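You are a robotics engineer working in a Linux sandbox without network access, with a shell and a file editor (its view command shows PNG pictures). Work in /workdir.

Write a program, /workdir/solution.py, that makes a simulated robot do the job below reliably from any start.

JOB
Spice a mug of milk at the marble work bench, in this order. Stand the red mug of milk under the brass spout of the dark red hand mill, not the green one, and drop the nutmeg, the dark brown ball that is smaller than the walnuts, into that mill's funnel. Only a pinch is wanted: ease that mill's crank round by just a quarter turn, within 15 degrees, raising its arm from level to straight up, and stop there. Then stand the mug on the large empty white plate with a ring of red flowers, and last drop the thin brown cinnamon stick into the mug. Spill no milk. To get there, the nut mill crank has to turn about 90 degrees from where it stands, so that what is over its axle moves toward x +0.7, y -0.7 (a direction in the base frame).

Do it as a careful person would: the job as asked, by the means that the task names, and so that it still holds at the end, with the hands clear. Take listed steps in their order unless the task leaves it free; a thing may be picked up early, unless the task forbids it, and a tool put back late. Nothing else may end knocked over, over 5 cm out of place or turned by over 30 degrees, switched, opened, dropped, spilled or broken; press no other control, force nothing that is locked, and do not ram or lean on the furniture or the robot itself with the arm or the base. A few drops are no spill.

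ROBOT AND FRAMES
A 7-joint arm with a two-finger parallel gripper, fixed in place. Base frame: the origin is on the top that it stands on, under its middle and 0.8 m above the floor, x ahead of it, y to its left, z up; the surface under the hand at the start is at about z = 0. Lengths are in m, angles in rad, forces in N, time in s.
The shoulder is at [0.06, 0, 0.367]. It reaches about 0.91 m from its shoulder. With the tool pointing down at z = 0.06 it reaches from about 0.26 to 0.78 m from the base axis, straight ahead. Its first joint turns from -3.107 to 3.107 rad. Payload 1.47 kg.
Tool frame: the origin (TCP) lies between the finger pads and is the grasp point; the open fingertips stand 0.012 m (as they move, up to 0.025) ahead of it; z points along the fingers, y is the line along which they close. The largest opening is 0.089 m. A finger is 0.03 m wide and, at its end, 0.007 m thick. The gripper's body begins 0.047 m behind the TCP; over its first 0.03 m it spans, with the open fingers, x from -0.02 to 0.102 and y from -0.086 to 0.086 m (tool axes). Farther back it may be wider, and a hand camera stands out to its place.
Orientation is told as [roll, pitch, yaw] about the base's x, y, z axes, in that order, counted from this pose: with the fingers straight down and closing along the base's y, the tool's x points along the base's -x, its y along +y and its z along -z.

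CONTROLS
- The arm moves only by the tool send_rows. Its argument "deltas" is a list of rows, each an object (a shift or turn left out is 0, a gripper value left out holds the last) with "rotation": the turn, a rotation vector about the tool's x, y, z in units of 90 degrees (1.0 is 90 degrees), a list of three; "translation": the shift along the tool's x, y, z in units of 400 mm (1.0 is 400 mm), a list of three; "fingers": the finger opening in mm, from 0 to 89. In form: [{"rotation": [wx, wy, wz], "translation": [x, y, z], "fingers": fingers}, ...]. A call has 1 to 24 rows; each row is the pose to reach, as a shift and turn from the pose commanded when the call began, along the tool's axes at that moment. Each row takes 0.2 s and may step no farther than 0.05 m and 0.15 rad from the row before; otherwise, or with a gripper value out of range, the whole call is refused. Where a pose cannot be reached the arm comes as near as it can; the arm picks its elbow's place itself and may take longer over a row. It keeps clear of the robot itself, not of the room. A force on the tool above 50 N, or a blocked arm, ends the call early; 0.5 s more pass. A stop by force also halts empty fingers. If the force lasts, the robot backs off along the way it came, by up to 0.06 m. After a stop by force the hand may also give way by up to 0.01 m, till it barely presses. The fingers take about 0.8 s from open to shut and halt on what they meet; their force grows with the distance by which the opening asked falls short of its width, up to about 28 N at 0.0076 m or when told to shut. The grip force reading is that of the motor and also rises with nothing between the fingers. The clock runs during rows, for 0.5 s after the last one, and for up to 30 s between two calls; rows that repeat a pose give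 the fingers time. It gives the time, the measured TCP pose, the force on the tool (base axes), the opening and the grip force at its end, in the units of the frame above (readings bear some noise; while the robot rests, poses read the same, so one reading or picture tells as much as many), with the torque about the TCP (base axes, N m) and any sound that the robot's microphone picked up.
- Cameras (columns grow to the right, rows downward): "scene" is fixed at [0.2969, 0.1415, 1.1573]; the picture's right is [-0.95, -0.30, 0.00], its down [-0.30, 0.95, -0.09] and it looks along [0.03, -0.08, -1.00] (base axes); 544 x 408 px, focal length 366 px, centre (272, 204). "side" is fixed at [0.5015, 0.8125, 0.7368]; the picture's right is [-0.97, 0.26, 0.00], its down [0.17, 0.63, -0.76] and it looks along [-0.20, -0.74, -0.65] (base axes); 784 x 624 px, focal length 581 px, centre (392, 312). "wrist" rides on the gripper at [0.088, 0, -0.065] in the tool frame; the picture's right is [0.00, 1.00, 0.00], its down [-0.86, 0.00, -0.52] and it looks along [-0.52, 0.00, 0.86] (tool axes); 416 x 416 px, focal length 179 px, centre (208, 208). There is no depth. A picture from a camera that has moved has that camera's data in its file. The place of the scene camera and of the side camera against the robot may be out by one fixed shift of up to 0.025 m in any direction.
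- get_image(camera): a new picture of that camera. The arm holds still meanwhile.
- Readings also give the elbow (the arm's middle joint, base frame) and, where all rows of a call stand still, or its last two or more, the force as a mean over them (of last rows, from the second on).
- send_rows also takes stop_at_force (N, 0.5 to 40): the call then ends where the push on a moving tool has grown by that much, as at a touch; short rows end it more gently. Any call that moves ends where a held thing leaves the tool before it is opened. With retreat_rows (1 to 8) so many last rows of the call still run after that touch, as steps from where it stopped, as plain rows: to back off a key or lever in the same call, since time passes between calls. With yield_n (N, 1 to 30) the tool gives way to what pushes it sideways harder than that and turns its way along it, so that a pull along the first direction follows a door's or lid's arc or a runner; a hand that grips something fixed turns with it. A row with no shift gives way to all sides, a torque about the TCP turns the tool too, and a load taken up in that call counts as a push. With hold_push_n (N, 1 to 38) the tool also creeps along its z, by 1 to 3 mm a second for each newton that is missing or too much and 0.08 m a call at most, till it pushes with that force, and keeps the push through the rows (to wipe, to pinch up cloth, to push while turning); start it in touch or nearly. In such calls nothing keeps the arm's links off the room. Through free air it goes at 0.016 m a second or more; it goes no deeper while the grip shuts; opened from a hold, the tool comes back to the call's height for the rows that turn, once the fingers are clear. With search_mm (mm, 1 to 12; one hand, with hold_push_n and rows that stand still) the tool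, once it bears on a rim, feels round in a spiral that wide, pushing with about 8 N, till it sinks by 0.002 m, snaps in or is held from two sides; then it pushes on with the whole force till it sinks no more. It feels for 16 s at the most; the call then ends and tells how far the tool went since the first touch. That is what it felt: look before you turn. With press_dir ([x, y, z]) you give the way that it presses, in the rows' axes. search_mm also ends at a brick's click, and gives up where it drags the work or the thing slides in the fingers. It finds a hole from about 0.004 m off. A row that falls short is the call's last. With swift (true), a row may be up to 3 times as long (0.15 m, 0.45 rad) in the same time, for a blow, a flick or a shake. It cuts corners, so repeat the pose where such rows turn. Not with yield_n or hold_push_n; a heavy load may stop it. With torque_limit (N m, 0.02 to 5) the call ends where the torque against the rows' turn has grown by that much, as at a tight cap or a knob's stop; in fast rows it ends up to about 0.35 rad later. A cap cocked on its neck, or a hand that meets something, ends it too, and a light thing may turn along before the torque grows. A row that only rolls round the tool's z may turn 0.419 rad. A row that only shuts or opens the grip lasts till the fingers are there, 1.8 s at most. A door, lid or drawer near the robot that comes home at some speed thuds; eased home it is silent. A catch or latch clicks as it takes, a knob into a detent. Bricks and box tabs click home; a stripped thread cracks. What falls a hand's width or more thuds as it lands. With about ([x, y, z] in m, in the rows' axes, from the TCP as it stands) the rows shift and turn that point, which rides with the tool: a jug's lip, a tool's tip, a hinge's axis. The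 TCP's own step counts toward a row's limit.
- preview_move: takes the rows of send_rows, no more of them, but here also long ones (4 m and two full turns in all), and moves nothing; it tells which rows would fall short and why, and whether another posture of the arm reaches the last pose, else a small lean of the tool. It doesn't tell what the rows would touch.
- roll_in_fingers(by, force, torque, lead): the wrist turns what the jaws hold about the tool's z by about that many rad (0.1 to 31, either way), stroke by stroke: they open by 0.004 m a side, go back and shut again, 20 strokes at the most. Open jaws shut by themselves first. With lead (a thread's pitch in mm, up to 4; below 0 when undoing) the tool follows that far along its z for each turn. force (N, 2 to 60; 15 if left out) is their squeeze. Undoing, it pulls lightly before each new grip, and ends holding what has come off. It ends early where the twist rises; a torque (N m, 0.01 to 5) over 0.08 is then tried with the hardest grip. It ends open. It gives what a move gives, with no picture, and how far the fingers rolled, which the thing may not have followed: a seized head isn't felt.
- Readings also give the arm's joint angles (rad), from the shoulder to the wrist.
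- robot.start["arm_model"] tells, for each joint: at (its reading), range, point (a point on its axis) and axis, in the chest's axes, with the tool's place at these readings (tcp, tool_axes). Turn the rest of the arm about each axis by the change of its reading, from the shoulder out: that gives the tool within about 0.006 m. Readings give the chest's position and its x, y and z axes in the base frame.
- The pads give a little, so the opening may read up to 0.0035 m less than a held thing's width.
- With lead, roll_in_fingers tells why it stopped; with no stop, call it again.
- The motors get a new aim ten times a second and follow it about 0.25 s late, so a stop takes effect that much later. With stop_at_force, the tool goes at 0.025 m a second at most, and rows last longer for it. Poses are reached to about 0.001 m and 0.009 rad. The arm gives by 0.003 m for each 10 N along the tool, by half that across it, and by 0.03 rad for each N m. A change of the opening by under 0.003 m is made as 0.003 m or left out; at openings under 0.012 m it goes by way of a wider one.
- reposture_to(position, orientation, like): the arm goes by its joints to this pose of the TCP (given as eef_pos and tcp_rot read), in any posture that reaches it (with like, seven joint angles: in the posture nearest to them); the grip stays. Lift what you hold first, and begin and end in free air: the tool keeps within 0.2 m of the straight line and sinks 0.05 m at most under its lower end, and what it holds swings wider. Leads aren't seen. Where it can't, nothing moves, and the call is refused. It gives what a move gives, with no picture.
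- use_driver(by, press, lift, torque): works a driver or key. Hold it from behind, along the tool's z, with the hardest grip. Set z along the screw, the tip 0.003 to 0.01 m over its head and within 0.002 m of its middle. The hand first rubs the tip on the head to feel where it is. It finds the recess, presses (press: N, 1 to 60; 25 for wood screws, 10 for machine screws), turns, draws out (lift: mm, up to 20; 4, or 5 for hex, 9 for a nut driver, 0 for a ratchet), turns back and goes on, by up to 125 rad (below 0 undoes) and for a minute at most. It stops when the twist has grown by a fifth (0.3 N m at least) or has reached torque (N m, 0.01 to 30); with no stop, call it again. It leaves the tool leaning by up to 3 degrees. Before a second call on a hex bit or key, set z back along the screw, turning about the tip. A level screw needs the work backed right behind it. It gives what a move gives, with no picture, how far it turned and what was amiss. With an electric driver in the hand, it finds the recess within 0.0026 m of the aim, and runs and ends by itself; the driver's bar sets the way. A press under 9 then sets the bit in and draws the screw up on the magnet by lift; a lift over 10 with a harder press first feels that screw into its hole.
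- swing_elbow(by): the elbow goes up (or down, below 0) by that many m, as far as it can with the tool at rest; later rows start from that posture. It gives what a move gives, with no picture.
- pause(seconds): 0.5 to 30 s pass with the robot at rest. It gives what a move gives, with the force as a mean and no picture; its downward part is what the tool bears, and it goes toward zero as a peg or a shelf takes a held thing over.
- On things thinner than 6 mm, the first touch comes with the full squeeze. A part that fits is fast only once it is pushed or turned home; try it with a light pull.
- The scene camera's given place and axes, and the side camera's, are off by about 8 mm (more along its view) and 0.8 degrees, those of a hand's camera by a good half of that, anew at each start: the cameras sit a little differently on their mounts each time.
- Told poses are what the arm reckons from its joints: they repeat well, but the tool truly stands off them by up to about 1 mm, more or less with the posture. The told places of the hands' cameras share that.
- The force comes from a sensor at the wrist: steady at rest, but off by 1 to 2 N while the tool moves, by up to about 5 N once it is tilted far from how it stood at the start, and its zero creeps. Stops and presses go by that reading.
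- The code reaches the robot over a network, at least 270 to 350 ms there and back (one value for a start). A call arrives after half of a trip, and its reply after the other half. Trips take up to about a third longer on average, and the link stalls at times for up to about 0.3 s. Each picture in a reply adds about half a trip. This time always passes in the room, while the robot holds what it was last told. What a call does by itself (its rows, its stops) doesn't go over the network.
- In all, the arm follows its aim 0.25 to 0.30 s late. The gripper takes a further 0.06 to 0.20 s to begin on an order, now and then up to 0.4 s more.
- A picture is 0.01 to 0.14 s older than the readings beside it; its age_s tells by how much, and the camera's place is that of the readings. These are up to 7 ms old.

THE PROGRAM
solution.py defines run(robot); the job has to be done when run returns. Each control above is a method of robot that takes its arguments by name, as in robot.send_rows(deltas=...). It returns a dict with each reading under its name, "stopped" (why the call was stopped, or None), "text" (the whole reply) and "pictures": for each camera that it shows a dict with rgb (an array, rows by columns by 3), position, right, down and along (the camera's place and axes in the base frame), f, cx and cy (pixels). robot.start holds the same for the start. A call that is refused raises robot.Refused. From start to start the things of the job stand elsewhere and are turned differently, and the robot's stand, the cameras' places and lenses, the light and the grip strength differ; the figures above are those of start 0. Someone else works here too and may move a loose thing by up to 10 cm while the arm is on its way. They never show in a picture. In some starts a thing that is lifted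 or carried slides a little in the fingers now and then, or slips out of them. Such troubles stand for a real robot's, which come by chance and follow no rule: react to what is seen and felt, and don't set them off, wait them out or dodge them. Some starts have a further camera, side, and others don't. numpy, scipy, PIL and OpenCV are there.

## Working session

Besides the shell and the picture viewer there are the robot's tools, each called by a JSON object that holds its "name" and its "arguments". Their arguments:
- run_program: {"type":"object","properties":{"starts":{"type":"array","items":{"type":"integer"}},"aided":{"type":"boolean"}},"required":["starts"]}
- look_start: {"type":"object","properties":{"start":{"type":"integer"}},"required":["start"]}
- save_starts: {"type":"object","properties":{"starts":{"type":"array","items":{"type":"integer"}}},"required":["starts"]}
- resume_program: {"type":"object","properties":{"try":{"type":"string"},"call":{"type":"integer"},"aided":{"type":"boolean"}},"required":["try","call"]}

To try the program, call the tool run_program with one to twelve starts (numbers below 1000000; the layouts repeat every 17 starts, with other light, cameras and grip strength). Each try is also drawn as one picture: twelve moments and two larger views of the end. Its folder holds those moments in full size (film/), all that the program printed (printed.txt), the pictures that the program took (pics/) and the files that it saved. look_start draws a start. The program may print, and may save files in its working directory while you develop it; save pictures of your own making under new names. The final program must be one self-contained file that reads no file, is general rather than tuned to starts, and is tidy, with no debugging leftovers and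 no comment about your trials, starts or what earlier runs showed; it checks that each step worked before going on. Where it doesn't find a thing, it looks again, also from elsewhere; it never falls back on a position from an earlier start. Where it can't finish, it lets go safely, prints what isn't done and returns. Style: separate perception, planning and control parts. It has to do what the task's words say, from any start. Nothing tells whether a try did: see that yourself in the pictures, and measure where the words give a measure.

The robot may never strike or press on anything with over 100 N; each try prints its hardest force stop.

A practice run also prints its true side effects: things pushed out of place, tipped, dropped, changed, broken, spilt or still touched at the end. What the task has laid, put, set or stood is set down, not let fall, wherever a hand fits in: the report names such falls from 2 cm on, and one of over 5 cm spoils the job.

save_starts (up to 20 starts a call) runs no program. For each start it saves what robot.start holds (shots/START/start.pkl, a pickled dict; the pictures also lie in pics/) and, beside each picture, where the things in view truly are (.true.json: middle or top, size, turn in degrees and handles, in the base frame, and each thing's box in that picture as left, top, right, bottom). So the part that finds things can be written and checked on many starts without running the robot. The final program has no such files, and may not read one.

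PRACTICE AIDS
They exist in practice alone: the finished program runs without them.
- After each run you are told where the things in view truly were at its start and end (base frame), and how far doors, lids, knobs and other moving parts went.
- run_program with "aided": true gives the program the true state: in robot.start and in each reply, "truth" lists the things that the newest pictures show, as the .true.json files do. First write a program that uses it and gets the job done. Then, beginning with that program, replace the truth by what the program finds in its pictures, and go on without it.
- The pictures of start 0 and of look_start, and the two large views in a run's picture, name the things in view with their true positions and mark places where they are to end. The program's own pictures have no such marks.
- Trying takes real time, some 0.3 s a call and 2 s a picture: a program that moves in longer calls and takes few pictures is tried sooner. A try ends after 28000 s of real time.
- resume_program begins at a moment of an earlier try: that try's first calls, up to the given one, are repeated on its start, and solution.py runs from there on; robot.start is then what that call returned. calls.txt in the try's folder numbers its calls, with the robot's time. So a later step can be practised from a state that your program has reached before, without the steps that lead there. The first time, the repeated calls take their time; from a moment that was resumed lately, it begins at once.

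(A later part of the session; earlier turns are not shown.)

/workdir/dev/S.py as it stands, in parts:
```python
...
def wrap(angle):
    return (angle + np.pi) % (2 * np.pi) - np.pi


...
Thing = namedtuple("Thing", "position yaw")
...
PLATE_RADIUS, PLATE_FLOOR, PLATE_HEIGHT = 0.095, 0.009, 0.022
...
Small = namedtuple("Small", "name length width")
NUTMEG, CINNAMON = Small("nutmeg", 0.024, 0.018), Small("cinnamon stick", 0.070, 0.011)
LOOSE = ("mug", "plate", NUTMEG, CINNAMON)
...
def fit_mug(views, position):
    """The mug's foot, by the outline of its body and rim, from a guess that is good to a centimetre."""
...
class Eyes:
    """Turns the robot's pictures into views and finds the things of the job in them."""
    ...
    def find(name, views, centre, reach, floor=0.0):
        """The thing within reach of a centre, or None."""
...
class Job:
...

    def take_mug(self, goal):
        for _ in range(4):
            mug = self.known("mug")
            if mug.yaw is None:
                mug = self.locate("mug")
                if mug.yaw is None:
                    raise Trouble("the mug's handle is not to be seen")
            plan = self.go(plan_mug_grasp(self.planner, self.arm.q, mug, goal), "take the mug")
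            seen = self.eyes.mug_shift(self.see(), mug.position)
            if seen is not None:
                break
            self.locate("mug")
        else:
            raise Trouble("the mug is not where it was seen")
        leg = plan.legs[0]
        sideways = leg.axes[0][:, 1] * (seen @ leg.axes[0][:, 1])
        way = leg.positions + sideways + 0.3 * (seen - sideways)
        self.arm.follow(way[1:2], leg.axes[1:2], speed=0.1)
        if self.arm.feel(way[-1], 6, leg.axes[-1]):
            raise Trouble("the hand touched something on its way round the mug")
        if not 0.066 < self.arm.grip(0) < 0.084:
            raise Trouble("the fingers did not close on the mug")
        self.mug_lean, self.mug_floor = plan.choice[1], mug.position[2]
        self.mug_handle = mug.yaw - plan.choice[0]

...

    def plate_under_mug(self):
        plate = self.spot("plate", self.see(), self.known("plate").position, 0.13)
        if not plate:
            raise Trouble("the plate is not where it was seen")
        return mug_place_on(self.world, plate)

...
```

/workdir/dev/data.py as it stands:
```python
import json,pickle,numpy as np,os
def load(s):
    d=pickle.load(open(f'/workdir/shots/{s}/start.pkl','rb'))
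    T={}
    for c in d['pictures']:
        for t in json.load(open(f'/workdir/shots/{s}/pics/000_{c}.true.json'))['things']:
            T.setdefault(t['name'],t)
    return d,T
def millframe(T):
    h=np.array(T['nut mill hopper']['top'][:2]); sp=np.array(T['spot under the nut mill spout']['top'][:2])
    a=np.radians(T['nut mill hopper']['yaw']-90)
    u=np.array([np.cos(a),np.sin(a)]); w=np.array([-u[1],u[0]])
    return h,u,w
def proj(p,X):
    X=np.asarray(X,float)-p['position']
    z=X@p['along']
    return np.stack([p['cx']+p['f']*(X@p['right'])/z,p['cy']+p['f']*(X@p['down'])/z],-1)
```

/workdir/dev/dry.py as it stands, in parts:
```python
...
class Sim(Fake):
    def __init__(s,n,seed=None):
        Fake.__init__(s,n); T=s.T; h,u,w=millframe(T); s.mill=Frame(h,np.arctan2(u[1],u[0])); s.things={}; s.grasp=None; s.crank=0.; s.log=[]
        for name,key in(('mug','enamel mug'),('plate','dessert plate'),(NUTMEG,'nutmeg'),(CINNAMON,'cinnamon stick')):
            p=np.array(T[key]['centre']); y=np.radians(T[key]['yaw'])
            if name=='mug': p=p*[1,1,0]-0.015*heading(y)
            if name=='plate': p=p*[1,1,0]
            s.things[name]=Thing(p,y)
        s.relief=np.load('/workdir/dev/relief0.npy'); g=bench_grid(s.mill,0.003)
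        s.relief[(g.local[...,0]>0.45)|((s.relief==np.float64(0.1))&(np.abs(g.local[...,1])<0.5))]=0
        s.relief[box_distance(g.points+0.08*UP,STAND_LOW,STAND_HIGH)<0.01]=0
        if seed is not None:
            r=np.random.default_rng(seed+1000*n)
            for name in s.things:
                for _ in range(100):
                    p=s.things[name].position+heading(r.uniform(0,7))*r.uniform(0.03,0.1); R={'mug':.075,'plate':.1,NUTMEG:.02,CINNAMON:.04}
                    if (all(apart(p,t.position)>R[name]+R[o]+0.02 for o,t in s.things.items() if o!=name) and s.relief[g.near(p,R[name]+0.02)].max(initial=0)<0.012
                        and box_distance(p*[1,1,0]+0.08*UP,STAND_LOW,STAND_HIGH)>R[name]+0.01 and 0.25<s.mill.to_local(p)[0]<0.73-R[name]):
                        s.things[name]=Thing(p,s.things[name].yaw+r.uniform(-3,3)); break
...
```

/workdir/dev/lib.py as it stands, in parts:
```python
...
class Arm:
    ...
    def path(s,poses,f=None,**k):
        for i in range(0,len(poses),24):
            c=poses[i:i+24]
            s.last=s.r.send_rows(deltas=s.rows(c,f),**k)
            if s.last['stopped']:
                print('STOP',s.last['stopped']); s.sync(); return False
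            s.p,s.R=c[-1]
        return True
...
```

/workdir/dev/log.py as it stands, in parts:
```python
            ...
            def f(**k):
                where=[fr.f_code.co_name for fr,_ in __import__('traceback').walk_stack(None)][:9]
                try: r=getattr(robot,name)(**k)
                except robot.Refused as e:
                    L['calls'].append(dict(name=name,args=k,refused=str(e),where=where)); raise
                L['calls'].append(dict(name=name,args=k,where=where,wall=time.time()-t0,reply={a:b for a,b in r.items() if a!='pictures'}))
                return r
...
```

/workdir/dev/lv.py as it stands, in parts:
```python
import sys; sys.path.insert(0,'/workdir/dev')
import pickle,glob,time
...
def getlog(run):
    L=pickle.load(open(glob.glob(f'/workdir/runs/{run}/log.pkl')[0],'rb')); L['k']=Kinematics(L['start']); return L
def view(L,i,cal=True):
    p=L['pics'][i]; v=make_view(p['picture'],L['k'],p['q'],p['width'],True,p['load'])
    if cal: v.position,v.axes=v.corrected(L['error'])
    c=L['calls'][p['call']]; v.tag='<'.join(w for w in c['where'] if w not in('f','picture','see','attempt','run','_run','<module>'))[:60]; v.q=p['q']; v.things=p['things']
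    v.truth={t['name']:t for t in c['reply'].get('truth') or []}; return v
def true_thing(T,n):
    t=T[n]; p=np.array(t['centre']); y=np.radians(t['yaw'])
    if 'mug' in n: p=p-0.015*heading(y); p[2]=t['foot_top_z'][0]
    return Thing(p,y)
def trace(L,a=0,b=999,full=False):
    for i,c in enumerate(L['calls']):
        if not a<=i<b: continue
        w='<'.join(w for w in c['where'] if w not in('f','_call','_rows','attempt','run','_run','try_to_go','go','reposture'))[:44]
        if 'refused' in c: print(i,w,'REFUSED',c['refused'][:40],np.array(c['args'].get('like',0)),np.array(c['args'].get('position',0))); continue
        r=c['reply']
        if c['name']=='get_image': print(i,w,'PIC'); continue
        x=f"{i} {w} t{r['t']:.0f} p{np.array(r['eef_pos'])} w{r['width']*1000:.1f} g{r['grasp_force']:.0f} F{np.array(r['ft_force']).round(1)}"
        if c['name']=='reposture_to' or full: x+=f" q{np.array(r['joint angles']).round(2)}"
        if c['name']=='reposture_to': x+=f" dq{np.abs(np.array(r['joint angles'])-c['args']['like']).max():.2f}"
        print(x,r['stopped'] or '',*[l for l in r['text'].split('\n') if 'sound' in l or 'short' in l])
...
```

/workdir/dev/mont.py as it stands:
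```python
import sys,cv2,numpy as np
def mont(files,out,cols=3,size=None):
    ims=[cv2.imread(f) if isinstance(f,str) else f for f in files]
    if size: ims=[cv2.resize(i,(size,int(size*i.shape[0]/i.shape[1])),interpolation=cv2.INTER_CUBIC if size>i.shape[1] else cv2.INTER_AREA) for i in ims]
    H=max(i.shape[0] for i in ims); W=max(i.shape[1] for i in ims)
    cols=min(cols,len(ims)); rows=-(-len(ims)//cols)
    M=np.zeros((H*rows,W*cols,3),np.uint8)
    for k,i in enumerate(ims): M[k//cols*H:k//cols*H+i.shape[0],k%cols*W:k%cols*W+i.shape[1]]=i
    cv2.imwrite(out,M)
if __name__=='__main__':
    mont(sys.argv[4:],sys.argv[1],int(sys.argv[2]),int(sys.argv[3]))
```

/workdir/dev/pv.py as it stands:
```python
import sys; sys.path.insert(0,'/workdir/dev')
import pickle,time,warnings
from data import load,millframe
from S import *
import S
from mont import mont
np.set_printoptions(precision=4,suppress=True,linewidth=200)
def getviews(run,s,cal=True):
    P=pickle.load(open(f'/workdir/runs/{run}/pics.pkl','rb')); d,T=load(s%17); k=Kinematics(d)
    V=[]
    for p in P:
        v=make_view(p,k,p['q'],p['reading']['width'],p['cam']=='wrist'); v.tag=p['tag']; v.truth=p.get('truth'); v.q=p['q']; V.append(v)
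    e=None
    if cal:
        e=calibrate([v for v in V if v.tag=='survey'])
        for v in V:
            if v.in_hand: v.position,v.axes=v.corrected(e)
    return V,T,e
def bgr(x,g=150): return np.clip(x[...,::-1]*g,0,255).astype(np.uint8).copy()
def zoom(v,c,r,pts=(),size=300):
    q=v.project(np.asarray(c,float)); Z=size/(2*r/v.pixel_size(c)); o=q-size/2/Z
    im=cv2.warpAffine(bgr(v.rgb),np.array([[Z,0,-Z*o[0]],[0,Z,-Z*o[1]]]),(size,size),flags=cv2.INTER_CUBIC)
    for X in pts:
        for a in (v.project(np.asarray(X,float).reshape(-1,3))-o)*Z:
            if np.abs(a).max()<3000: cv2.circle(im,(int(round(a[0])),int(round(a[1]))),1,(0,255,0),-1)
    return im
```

View /workdir/v/m.png

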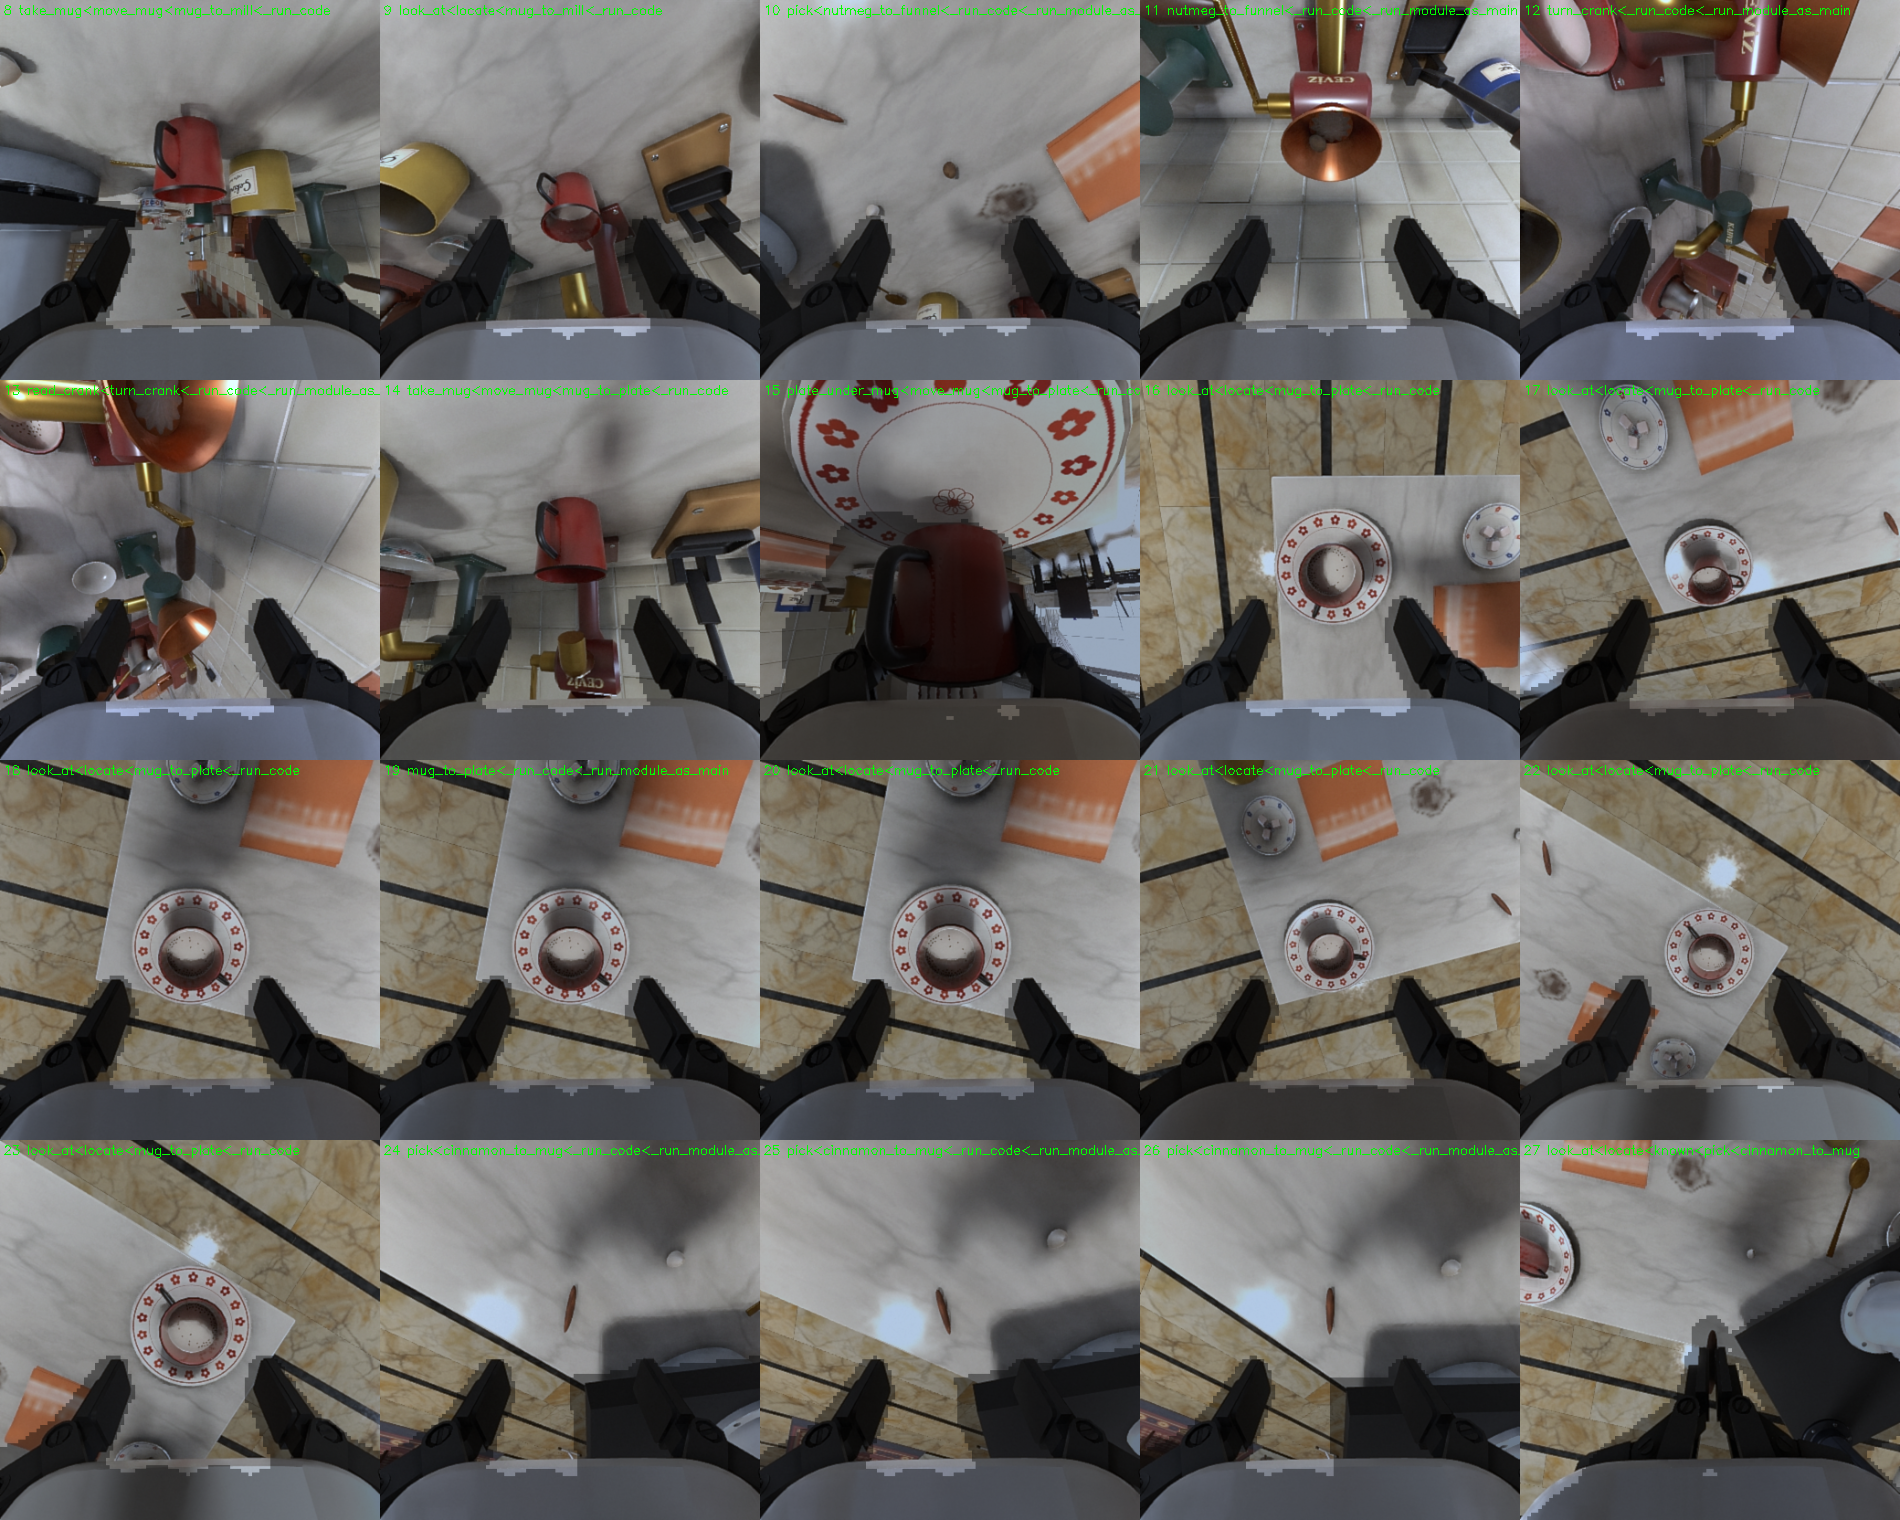

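```bash
cd /workdir; sed -i "s/'_run','<module>'/'_run','<module>','_run_code','_run_module_as_main'/; s/'try_to_go','go','reposture'/'try_to_go','go','reposture','<module>','_run_code','_run_module_as_main'/" dev/lv.py; python3 dev/lv.py 006_start3 17 34 | cut -c1-170;  python3 dev/lv.py 006_start8 18 29 | cut -c1-170; cat > /tmp/g.py <<'E'
import sys; sys.path.insert(0,'/workdir/dev')
from lv import *
ims=[]
for s in (1,3,5,6,7,8,12,16):
    L=getlog(f'006_start{s}'); T={t['name']:t for t in L['start']['truth']}; h,u,w=millframe(T)
    print(s,'cal',L['error']*1000,'mill',1000*(L['mill'][0][:2]-h),np.degrees(wrap(L['mill'][1]-np.arctan2(u[1],u[0]))).round(1))
    first=True
    for i in range(len(L['pics'])):
        v=view(L,i)
        if 'survey' in v.tag: continue
        if first:
            first=False; print('   survey',{n[:3]:((1000*(v.things[n][0]-true_thing(T,m).position)).round(1).tolist(),v.things[n][1] is not None and round(np.degrees(wrap(v.things[n][1]-true_thing(T,m).yaw)))) if n in v.things else None for n,m in(('mug','enamel mug'),('plate','dessert plate'),('nutmeg','nutmeg'),('cinnamon stick','cinnamon stick'))})
        if 'mug_to' in v.tag and 'enamel mug' in v.truth and 'under_mug' not in v.tag:
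            t=true_thing(v.truth,'enamel mug'); fl=PLATE_FLOOR*(t.position[2]>0.003)
            if 'take_mug' in v.tag and 'locate' not in v.tag: f=fit_mug([v],v.things['mug'][0]); f=None if f is None else Thing(f,None)
            else: f=Eyes.find('mug',[v],t.position,0.15,fl)
            print('   ',i,v.tag[:30],'prior',(1000*(v.things['mug'][0]-t.position)).round(1),'found',f and ((1000*(f.position-t.position)).round(1),f.yaw is not None and round(np.degrees(wrap(f.yaw-t.yaw)))),'tilt',v.truth['enamel mug']['tilt'])
E
python3 /tmp/g.py
```

```text
17 look_at<survey PIC
18 take_mug<move_mug<mug_to_mill t57 p[ 0.327 -0.234  0.332] w88.8 g0 F[ 0.  -0.7  0.2] q[-1.07  0.08  0.53  1.96 -0.26  1.68  1.3 ] dq0.07 
19 take_mug<move_mug<mug_to_mill t59 p[0.481 0.214 0.124] w88.8 g0 F[-0.1  0.   0.1] q[ 0.25  0.97  0.55  1.37 -0.64  1.73 -0.1 ] dq0.02 
20 take_mug<move_mug<mug_to_mill PIC
21 follow<take_mug<move_mug<mug_to_mill t61 p[0.473 0.194 0.102] w88.8 g0 F[ 0.  -0.3  0.2] 
22 feel<take_mug<move_mug<mug_to_mill t65 p[0.45  0.159 0.055] w88.8 g0 F[ 0.1 -0.2  0.4] 
23 grip<take_mug<move_mug<mug_to_mill t67 p[0.45  0.16  0.056] w77.9 g27 F[0.2 0.  0.6] 
24 follow<carry<move_mug<mug_to_mill t69 p[0.45  0.16  0.093] w73.9 g18 F[-0.3 -0.2  2. ] 
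25 follow<carry<move_mug<mug_to_mill t73 p[ 0.526 -0.068  0.093] w73.9 g27 F[1.  2.9 3.2] 
26 follow<carry<move_mug<mug_to_mill t76 p[ 0.572 -0.146  0.076] w73.6 g26 F[-2.5  5.8 14.4] 
27 feel<set_mug_down<move_mug<mug_to_mill t77 p[ 0.571 -0.146  0.075] w73.6 g26 F[-1.   0.8 -0.2] stopped in row 2: the force on the tool changed by as much as was asked;
28 grip<set_mug_down<move_mug<mug_to_mill t78 p[ 0.572 -0.146  0.076] w88.8 g0 F[ 0.1  0.5 -0.1] 
29 follow<set_mug_down<move_mug<mug_to_mill t80 p[ 0.54  -0.091  0.144] w88.8 g0 F[ 0.2  0.4 -0.3] 
30 look_at<locate<mug_to_mill t83 p[ 0.554 -0.075  0.154] w88.8 g0 F[ 0.1  0.2 -0.2] q[-0.56  0.38  0.46  2.15 -0.52  0.66 -1.55] dq0.01 
31 look_at<locate<mug_to_mill PIC
32 grip<recover t84 p[ 0.554 -0.075  0.154] w88.8 g0 F[ 0.1  0.2 -0.2] 
33 look_at<locate<take_mug<move_mug<mug_to_mill t85 p[ 0.546 -0.063  0.154] w88.8 g0 F[ 0.2  0.2 -0.2] q[-0.55  0.35  0.46  2.19 -0.52  0.65 -1.52] dq0.03 
18 follow<take_mug<move_mug<mug_to_mill t62 p[0.461 0.137 0.101] w88.9 g0 F[-0.5 -0.3  0.2] 
19 feel<take_mug<move_mug<mug_to_mill t66 p[0.483 0.101 0.056] w88.9 g0 F[-0.3 -0.4 -0.1] 
20 grip<take_mug<move_mug<mug_to_mill t68 p[0.482 0.101 0.056] w76.4 g22 F[ 0.  -0.2 -0.2] 
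21 follow<carry<move_mug<mug_to_mill t71 p[0.482 0.102 0.092] w74.1 g22 F[-0.4 -0.4 -2.6] 
22 follow<carry<move_mug<mug_to_mill t73 p[ 0.528 -0.07   0.092] w74.1 g22 F[-0.2 -0.4 -2.3] 
23 follow<carry<move_mug<mug_to_mill t76 p[ 0.572 -0.148  0.07 ] w74.1 g23 F[-0.3 -0.3 -2.3] 
24 feel<set_mug_down<move_mug<mug_to_mill t78 p[ 0.572 -0.148  0.059] w74.1 g23 F[-0.3 -0.4 -1.9] stopped in row 5: the force on the tool changed by as much as was asked;
25 feel<set_mug_down<move_mug<mug_to_mill t80 p[ 0.573 -0.148  0.059] w74.1 g21 F[-0.2 -0.6 -2.5] stopped in row 2: the force on the tool changed by as much as was asked;
26 grip<set_mug_down<move_mug<mug_to_mill t81 p[ 0.573 -0.148  0.059] w88.5 g0 F[-0.4 -0.5 -0.1] 
27 follow<set_mug_down<move_mug<mug_to_mill t83 p[ 0.54  -0.093  0.126] w88.5 g0 F[-0.2 -0.5 -0.4] 
28 look_at<locate<mug_to_mill t85 p[0.365 0.067 0.083] w88.5 g0 F[0.  0.2 0.1] q[ 0.62  0.46 -0.75  2.51 -1.98 -0.5   0.09] dq0.01 
1 cal [ 3.344  0.116  5.658 -1.883  3.23  -1.334] mill [-0.25 -2.  ] 0.1
   survey {'mug': ([0.3, -3.0, 0.0], -1), 'pla': ([1.4, -1.9, -11.0], -74), 'nut': ([-0.1, -1.6, 0.0], -10), 'cin': ([0.5, -0.1, 0.5], 179)}
    8 take_mug<move_mug<mug_to_mill prior [ 0.3 -3.   0. ] found (array([1.6, 1.6, 0. ]), False) tilt 0
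    9 look_at<locate<mug_to_mill prior [-0. -0.  0.] found (array([-1.3,  0.3,  0. ]), False) tilt 0
    14 look_at<locate<take_mug<move_m prior [-1.3  0.3  0. ] found (array([-1. , -0.3,  0. ]), False) tilt 0
    15 look_at<locate<take_mug<move_m prior [-1.  -0.3  0. ] found (array([-1.3,  0. ,  0. ]), False) tilt 0
    16 look_at<locate<take_mug<move_m prior [-1.3 -0.   0. ] found (array([-1.3,  0. ,  0. ]), False) tilt 0
    17 look_at<locate<take_mug<move_m prior [-1.3 -0.   0. ] found (array([-1.3,  0. ,  0. ]), False) tilt 0
    18 look_at<locate<take_mug<move_m prior [-1.3 -0.   0. ] found (array([-1.3,  0. ,  0. ]), False) tilt 0
3 cal [ 0.187  5.842 -2.605 -2.238 -0.6   -4.556] mill [-1.   -0.75] 0.4
   survey {'mug': ([-0.3, -2.0, 0.0], -1), 'pla': ([-0.5, -3.3, -11.0], -149), 'nut': ([-3.1, -0.4, 0.0], 180), 'cin': ([-0.0, -0.4, 0.5], 178)}
    8 take_mug<move_mug<mug_to_mill prior [-0.3 -2.   0. ] found (array([0.4, 1. , 0. ]), False) tilt 0
    9 look_at<locate<mug_to_mill prior [  6.8 -11.8   0. ] found (array([-1.,  1.,  0.]), False) tilt 0
    10 look_at<locate<take_mug<move_m prior [-0.9  0.9  0. ] found (array([-1. ,  0.3,  0. ]), False) tilt 0
    11 look_at<locate<take_mug<move_m prior [-1.2  0.8  0. ] found (array([-1.3,  1. ,  0. ]), False) tilt 0
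    12 look_at<locate<take_mug<move_m prior [-1.2  0.8  0. ] found (array([-1.3,  0.6,  0. ]), False) tilt 0
    13 look_at<locate<take_mug<move_m prior [-1.2  0.5  0. ] found (array([-1.3,  0.6,  0. ]), False) tilt 0
5 cal [-2.863  3.429 -1.587  9.798  9.957 10.148] mill [ 0.25 -0.75] 0.0
   survey {'mug': ([0.8, -1.6, 0.0], 0), 'pla': ([-1.6, -1.2, -11.0], 58), 'nut': ([0.6, -1.5, 0.0], -14), 'cin': ([2.0, -1.1, 0.5], -1)}
    8 take_mug<move_mug<mug_to_mill prior [ 0.8 -1.6  0. ] found (array([2.5, 1.8, 0. ]), False) tilt 0
    9 look_at<locate<mug_to_mill prior [-1.1  1.1  0. ] found (array([-0.7,  0.7,  0. ]), -3) tilt 0
    14 take_mug<move_mug<mug_to_plate prior [-0.8  0.8  0. ] found (array([-1.5,  2.5,  0. ]), False) tilt 0
    16 look_at<locate<mug_to_plate prior [-1.4 -1.3  3. ] found None tilt 0
    17 look_at<locate<mug_to_plate prior [-1.4 -1.3  3. ] found (array([ 1.7, -2.7,  3. ]), -1) tilt 0
    18 look_at<locate<mug_to_plate prior [ 1.6 -2.6  3. ] found (array([ 2. , -1.3,  3. ]), -1) tilt 0
    19 mug_to_plate prior [ 1.9 -1.3  3. ] found None tilt 0
    20 look_at<locate<mug_to_plate prior [ 1.9 -1.3  3. ] found (array([ 1.7, -1.3,  3. ]), -1) tilt 0
    21 look_at<locate<mug_to_plate prior [ 1.9 -1.3  3. ] found None tilt 0
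    22 look_at<locate<mug_to_plate prior [ 1.9 -1.3  3. ] found None tilt 0
    23 look_at<locate<mug_to_plate prior [ 1.9 -1.3  3. ] found None tilt 0
6 cal [  6.804  -5.142 -14.114  -7.425  -2.321   1.312] mill [ 0.5 -0.5] -0.6
   survey {'mug': ([-0.1, -0.1, 0.0], -2), 'pla': ([-2.0, 1.4, -11.0], -51), 'nut': ([-1.2, -0.7, 0.0], -6), 'cin': ([-0.4, 2.1, 0.5], 179)}
    7 take_mug<move_mug<mug_to_mill prior [-0.1 -0.1  0. ] found (array([-1.8, -4.1,  0. ]), False) tilt 0
    8 look_at<locate<mug_to_mill prior [-1.4 -1.8  0. ] found (array([-2.3, -2. ,  0. ]), 0) tilt 0
7 cal [  2.435   1.088   3.533  -3.173  -1.362 -12.766] mill [-0.25  1.  ] 0.0
   survey {'mug': ([0.4, 0.5, 0.0], 0), 'pla': ([0.9, 0.6, -11.0], 142), 'nut': ([0.3, 2.0, 0.0], 169), 'cin': ([0.4, 3.2, 0.5], 179)}
    8 take_mug<move_mug<mug_to_mill prior [0.4 0.5 0. ] found (array([-0.3,  3.2,  0. ]), False) tilt 0
    9 look_at<locate<mug_to_mill prior [-0.8  2.   0. ] found (array([-0.4,  0.9,  0. ]), -3) tilt 0
8 cal [ 4.685  6.431 -3.08   1.568  4.027  1.622] mill [-0.5  -2.25] 0.2
   survey {'mug': ([1.2, -2.5, 0.0], -2), 'pla': ([-0.4, -1.5, -11.0], -101), 'nut': ([0.6, -2.6, 0.0], -5), 'cin': ([0.9, 0.2, 0.5], 179)}
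    8 take_mug<move_mug<mug_to_mill prior [ 1.2 -2.5  0. ] found (array([-0.5,  0.9,  0. ]), False) tilt 0
    9 look_at<locate<mug_to_mill prior [-1.5 -0.3  0. ] found (array([-0.7,  0. ,  0. ]), 0) tilt 0
12 cal [ 2.245 -3.824  7.425  8.59   1.642 -1.087] mill [-1.5   0.25] 0.3
   survey {'mug': ([-2.2, -1.0, 0.0], 0), 'pla': ([-1.9, -2.5, -11.0], -115), 'nut': ([-1.0, 0.7, 0.0], -7), 'cin': ([-2.5, -1.4, 0.5], 180)}
    8 take_mug<move_mug<mug_to_mill prior [-2.2 -1.   0. ] found (array([-3.5,  1.6,  0. ]), False) tilt 0
    9 look_at<locate<mug_to_mill prior [-1.6  0.1  0. ] found (array([-2.7,  1.4,  0. ]), 115) tilt 0
16 cal [ 1.632  0.07  -9.499  0.948 -8.001  4.741] mill [ 0.5 -0. ] 0.0
   survey {'mug': ([0.6, 0.1, 0.0], 1), 'pla': ([-0.5, -0.0, -11.0], -23), 'nut': ([-0.9, 0.5, 0.0], 178), 'cin': ([-0.7, 2.0, 0.5], 179)}
    8 take_mug<move_mug<mug_to_mill prior [0.6 0.1 0. ] found (array([2.9, 1.4, 0. ]), False) tilt 0
    9 look_at<locate<mug_to_mill prior [0.5 1.5 0. ] found (array([1.3, 0.7, 0. ]), False) tilt 0
    14 look_at<locate<take_mug<move_m prior [1.5 0.8 0. ] found (array([1.6, 1. , 0. ]), False) tilt 0
    15 look_at<locate<take_mug<move_m prior [1.5 1.1 0. ] found (array([1.3, 1. , 0. ]), False) tilt 0
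    16 look_at<locate<take_mug<move_m prior [1.2 1.1 0. ] found (array([1.7, 1. , 0. ]), False) tilt 0
    17 look_at<locate<take_mug<move_m prior [1.5 0.8 0. ] found (array([1.7, 1. , 0. ]), False) tilt 0
    18 look_at<locate<take_mug<move_m prior [1.5 0.8 0. ] found (array([1.7, 1. , 0. ]), False) tilt 0
```

```bash
cd /workdir; ls; wc -l src/*; ls dev runs
```

```text
dev
pics
runs
shots
solution.py
src
start0
v
   15 src/00_head.py
  145 src/10_arm.py
  142 src/20_view.py
   99 src/22_relief.py
  287 src/24_find.py
   38 src/26_eyes.py
  116 src/30_world.py
  173 src/32_planner.py
  201 src/34_moves.py
   70 src/40_control.py
  337 src/50_job.py
 1623 total
dev:
S.py
__pycache__
build.py
data.py
dry.py
exp2.py
fake.py
kin.py
lib.py
log.py
lv.py
mont.py
pv.py
relief0.npy
relief15.npy

runs:
002_start0
003_start4
004_start9
005_start0
005_start15
006_start1
006_start12
006_start16
006_start3
006_start5
006_start6
006_start7
006_start8
```

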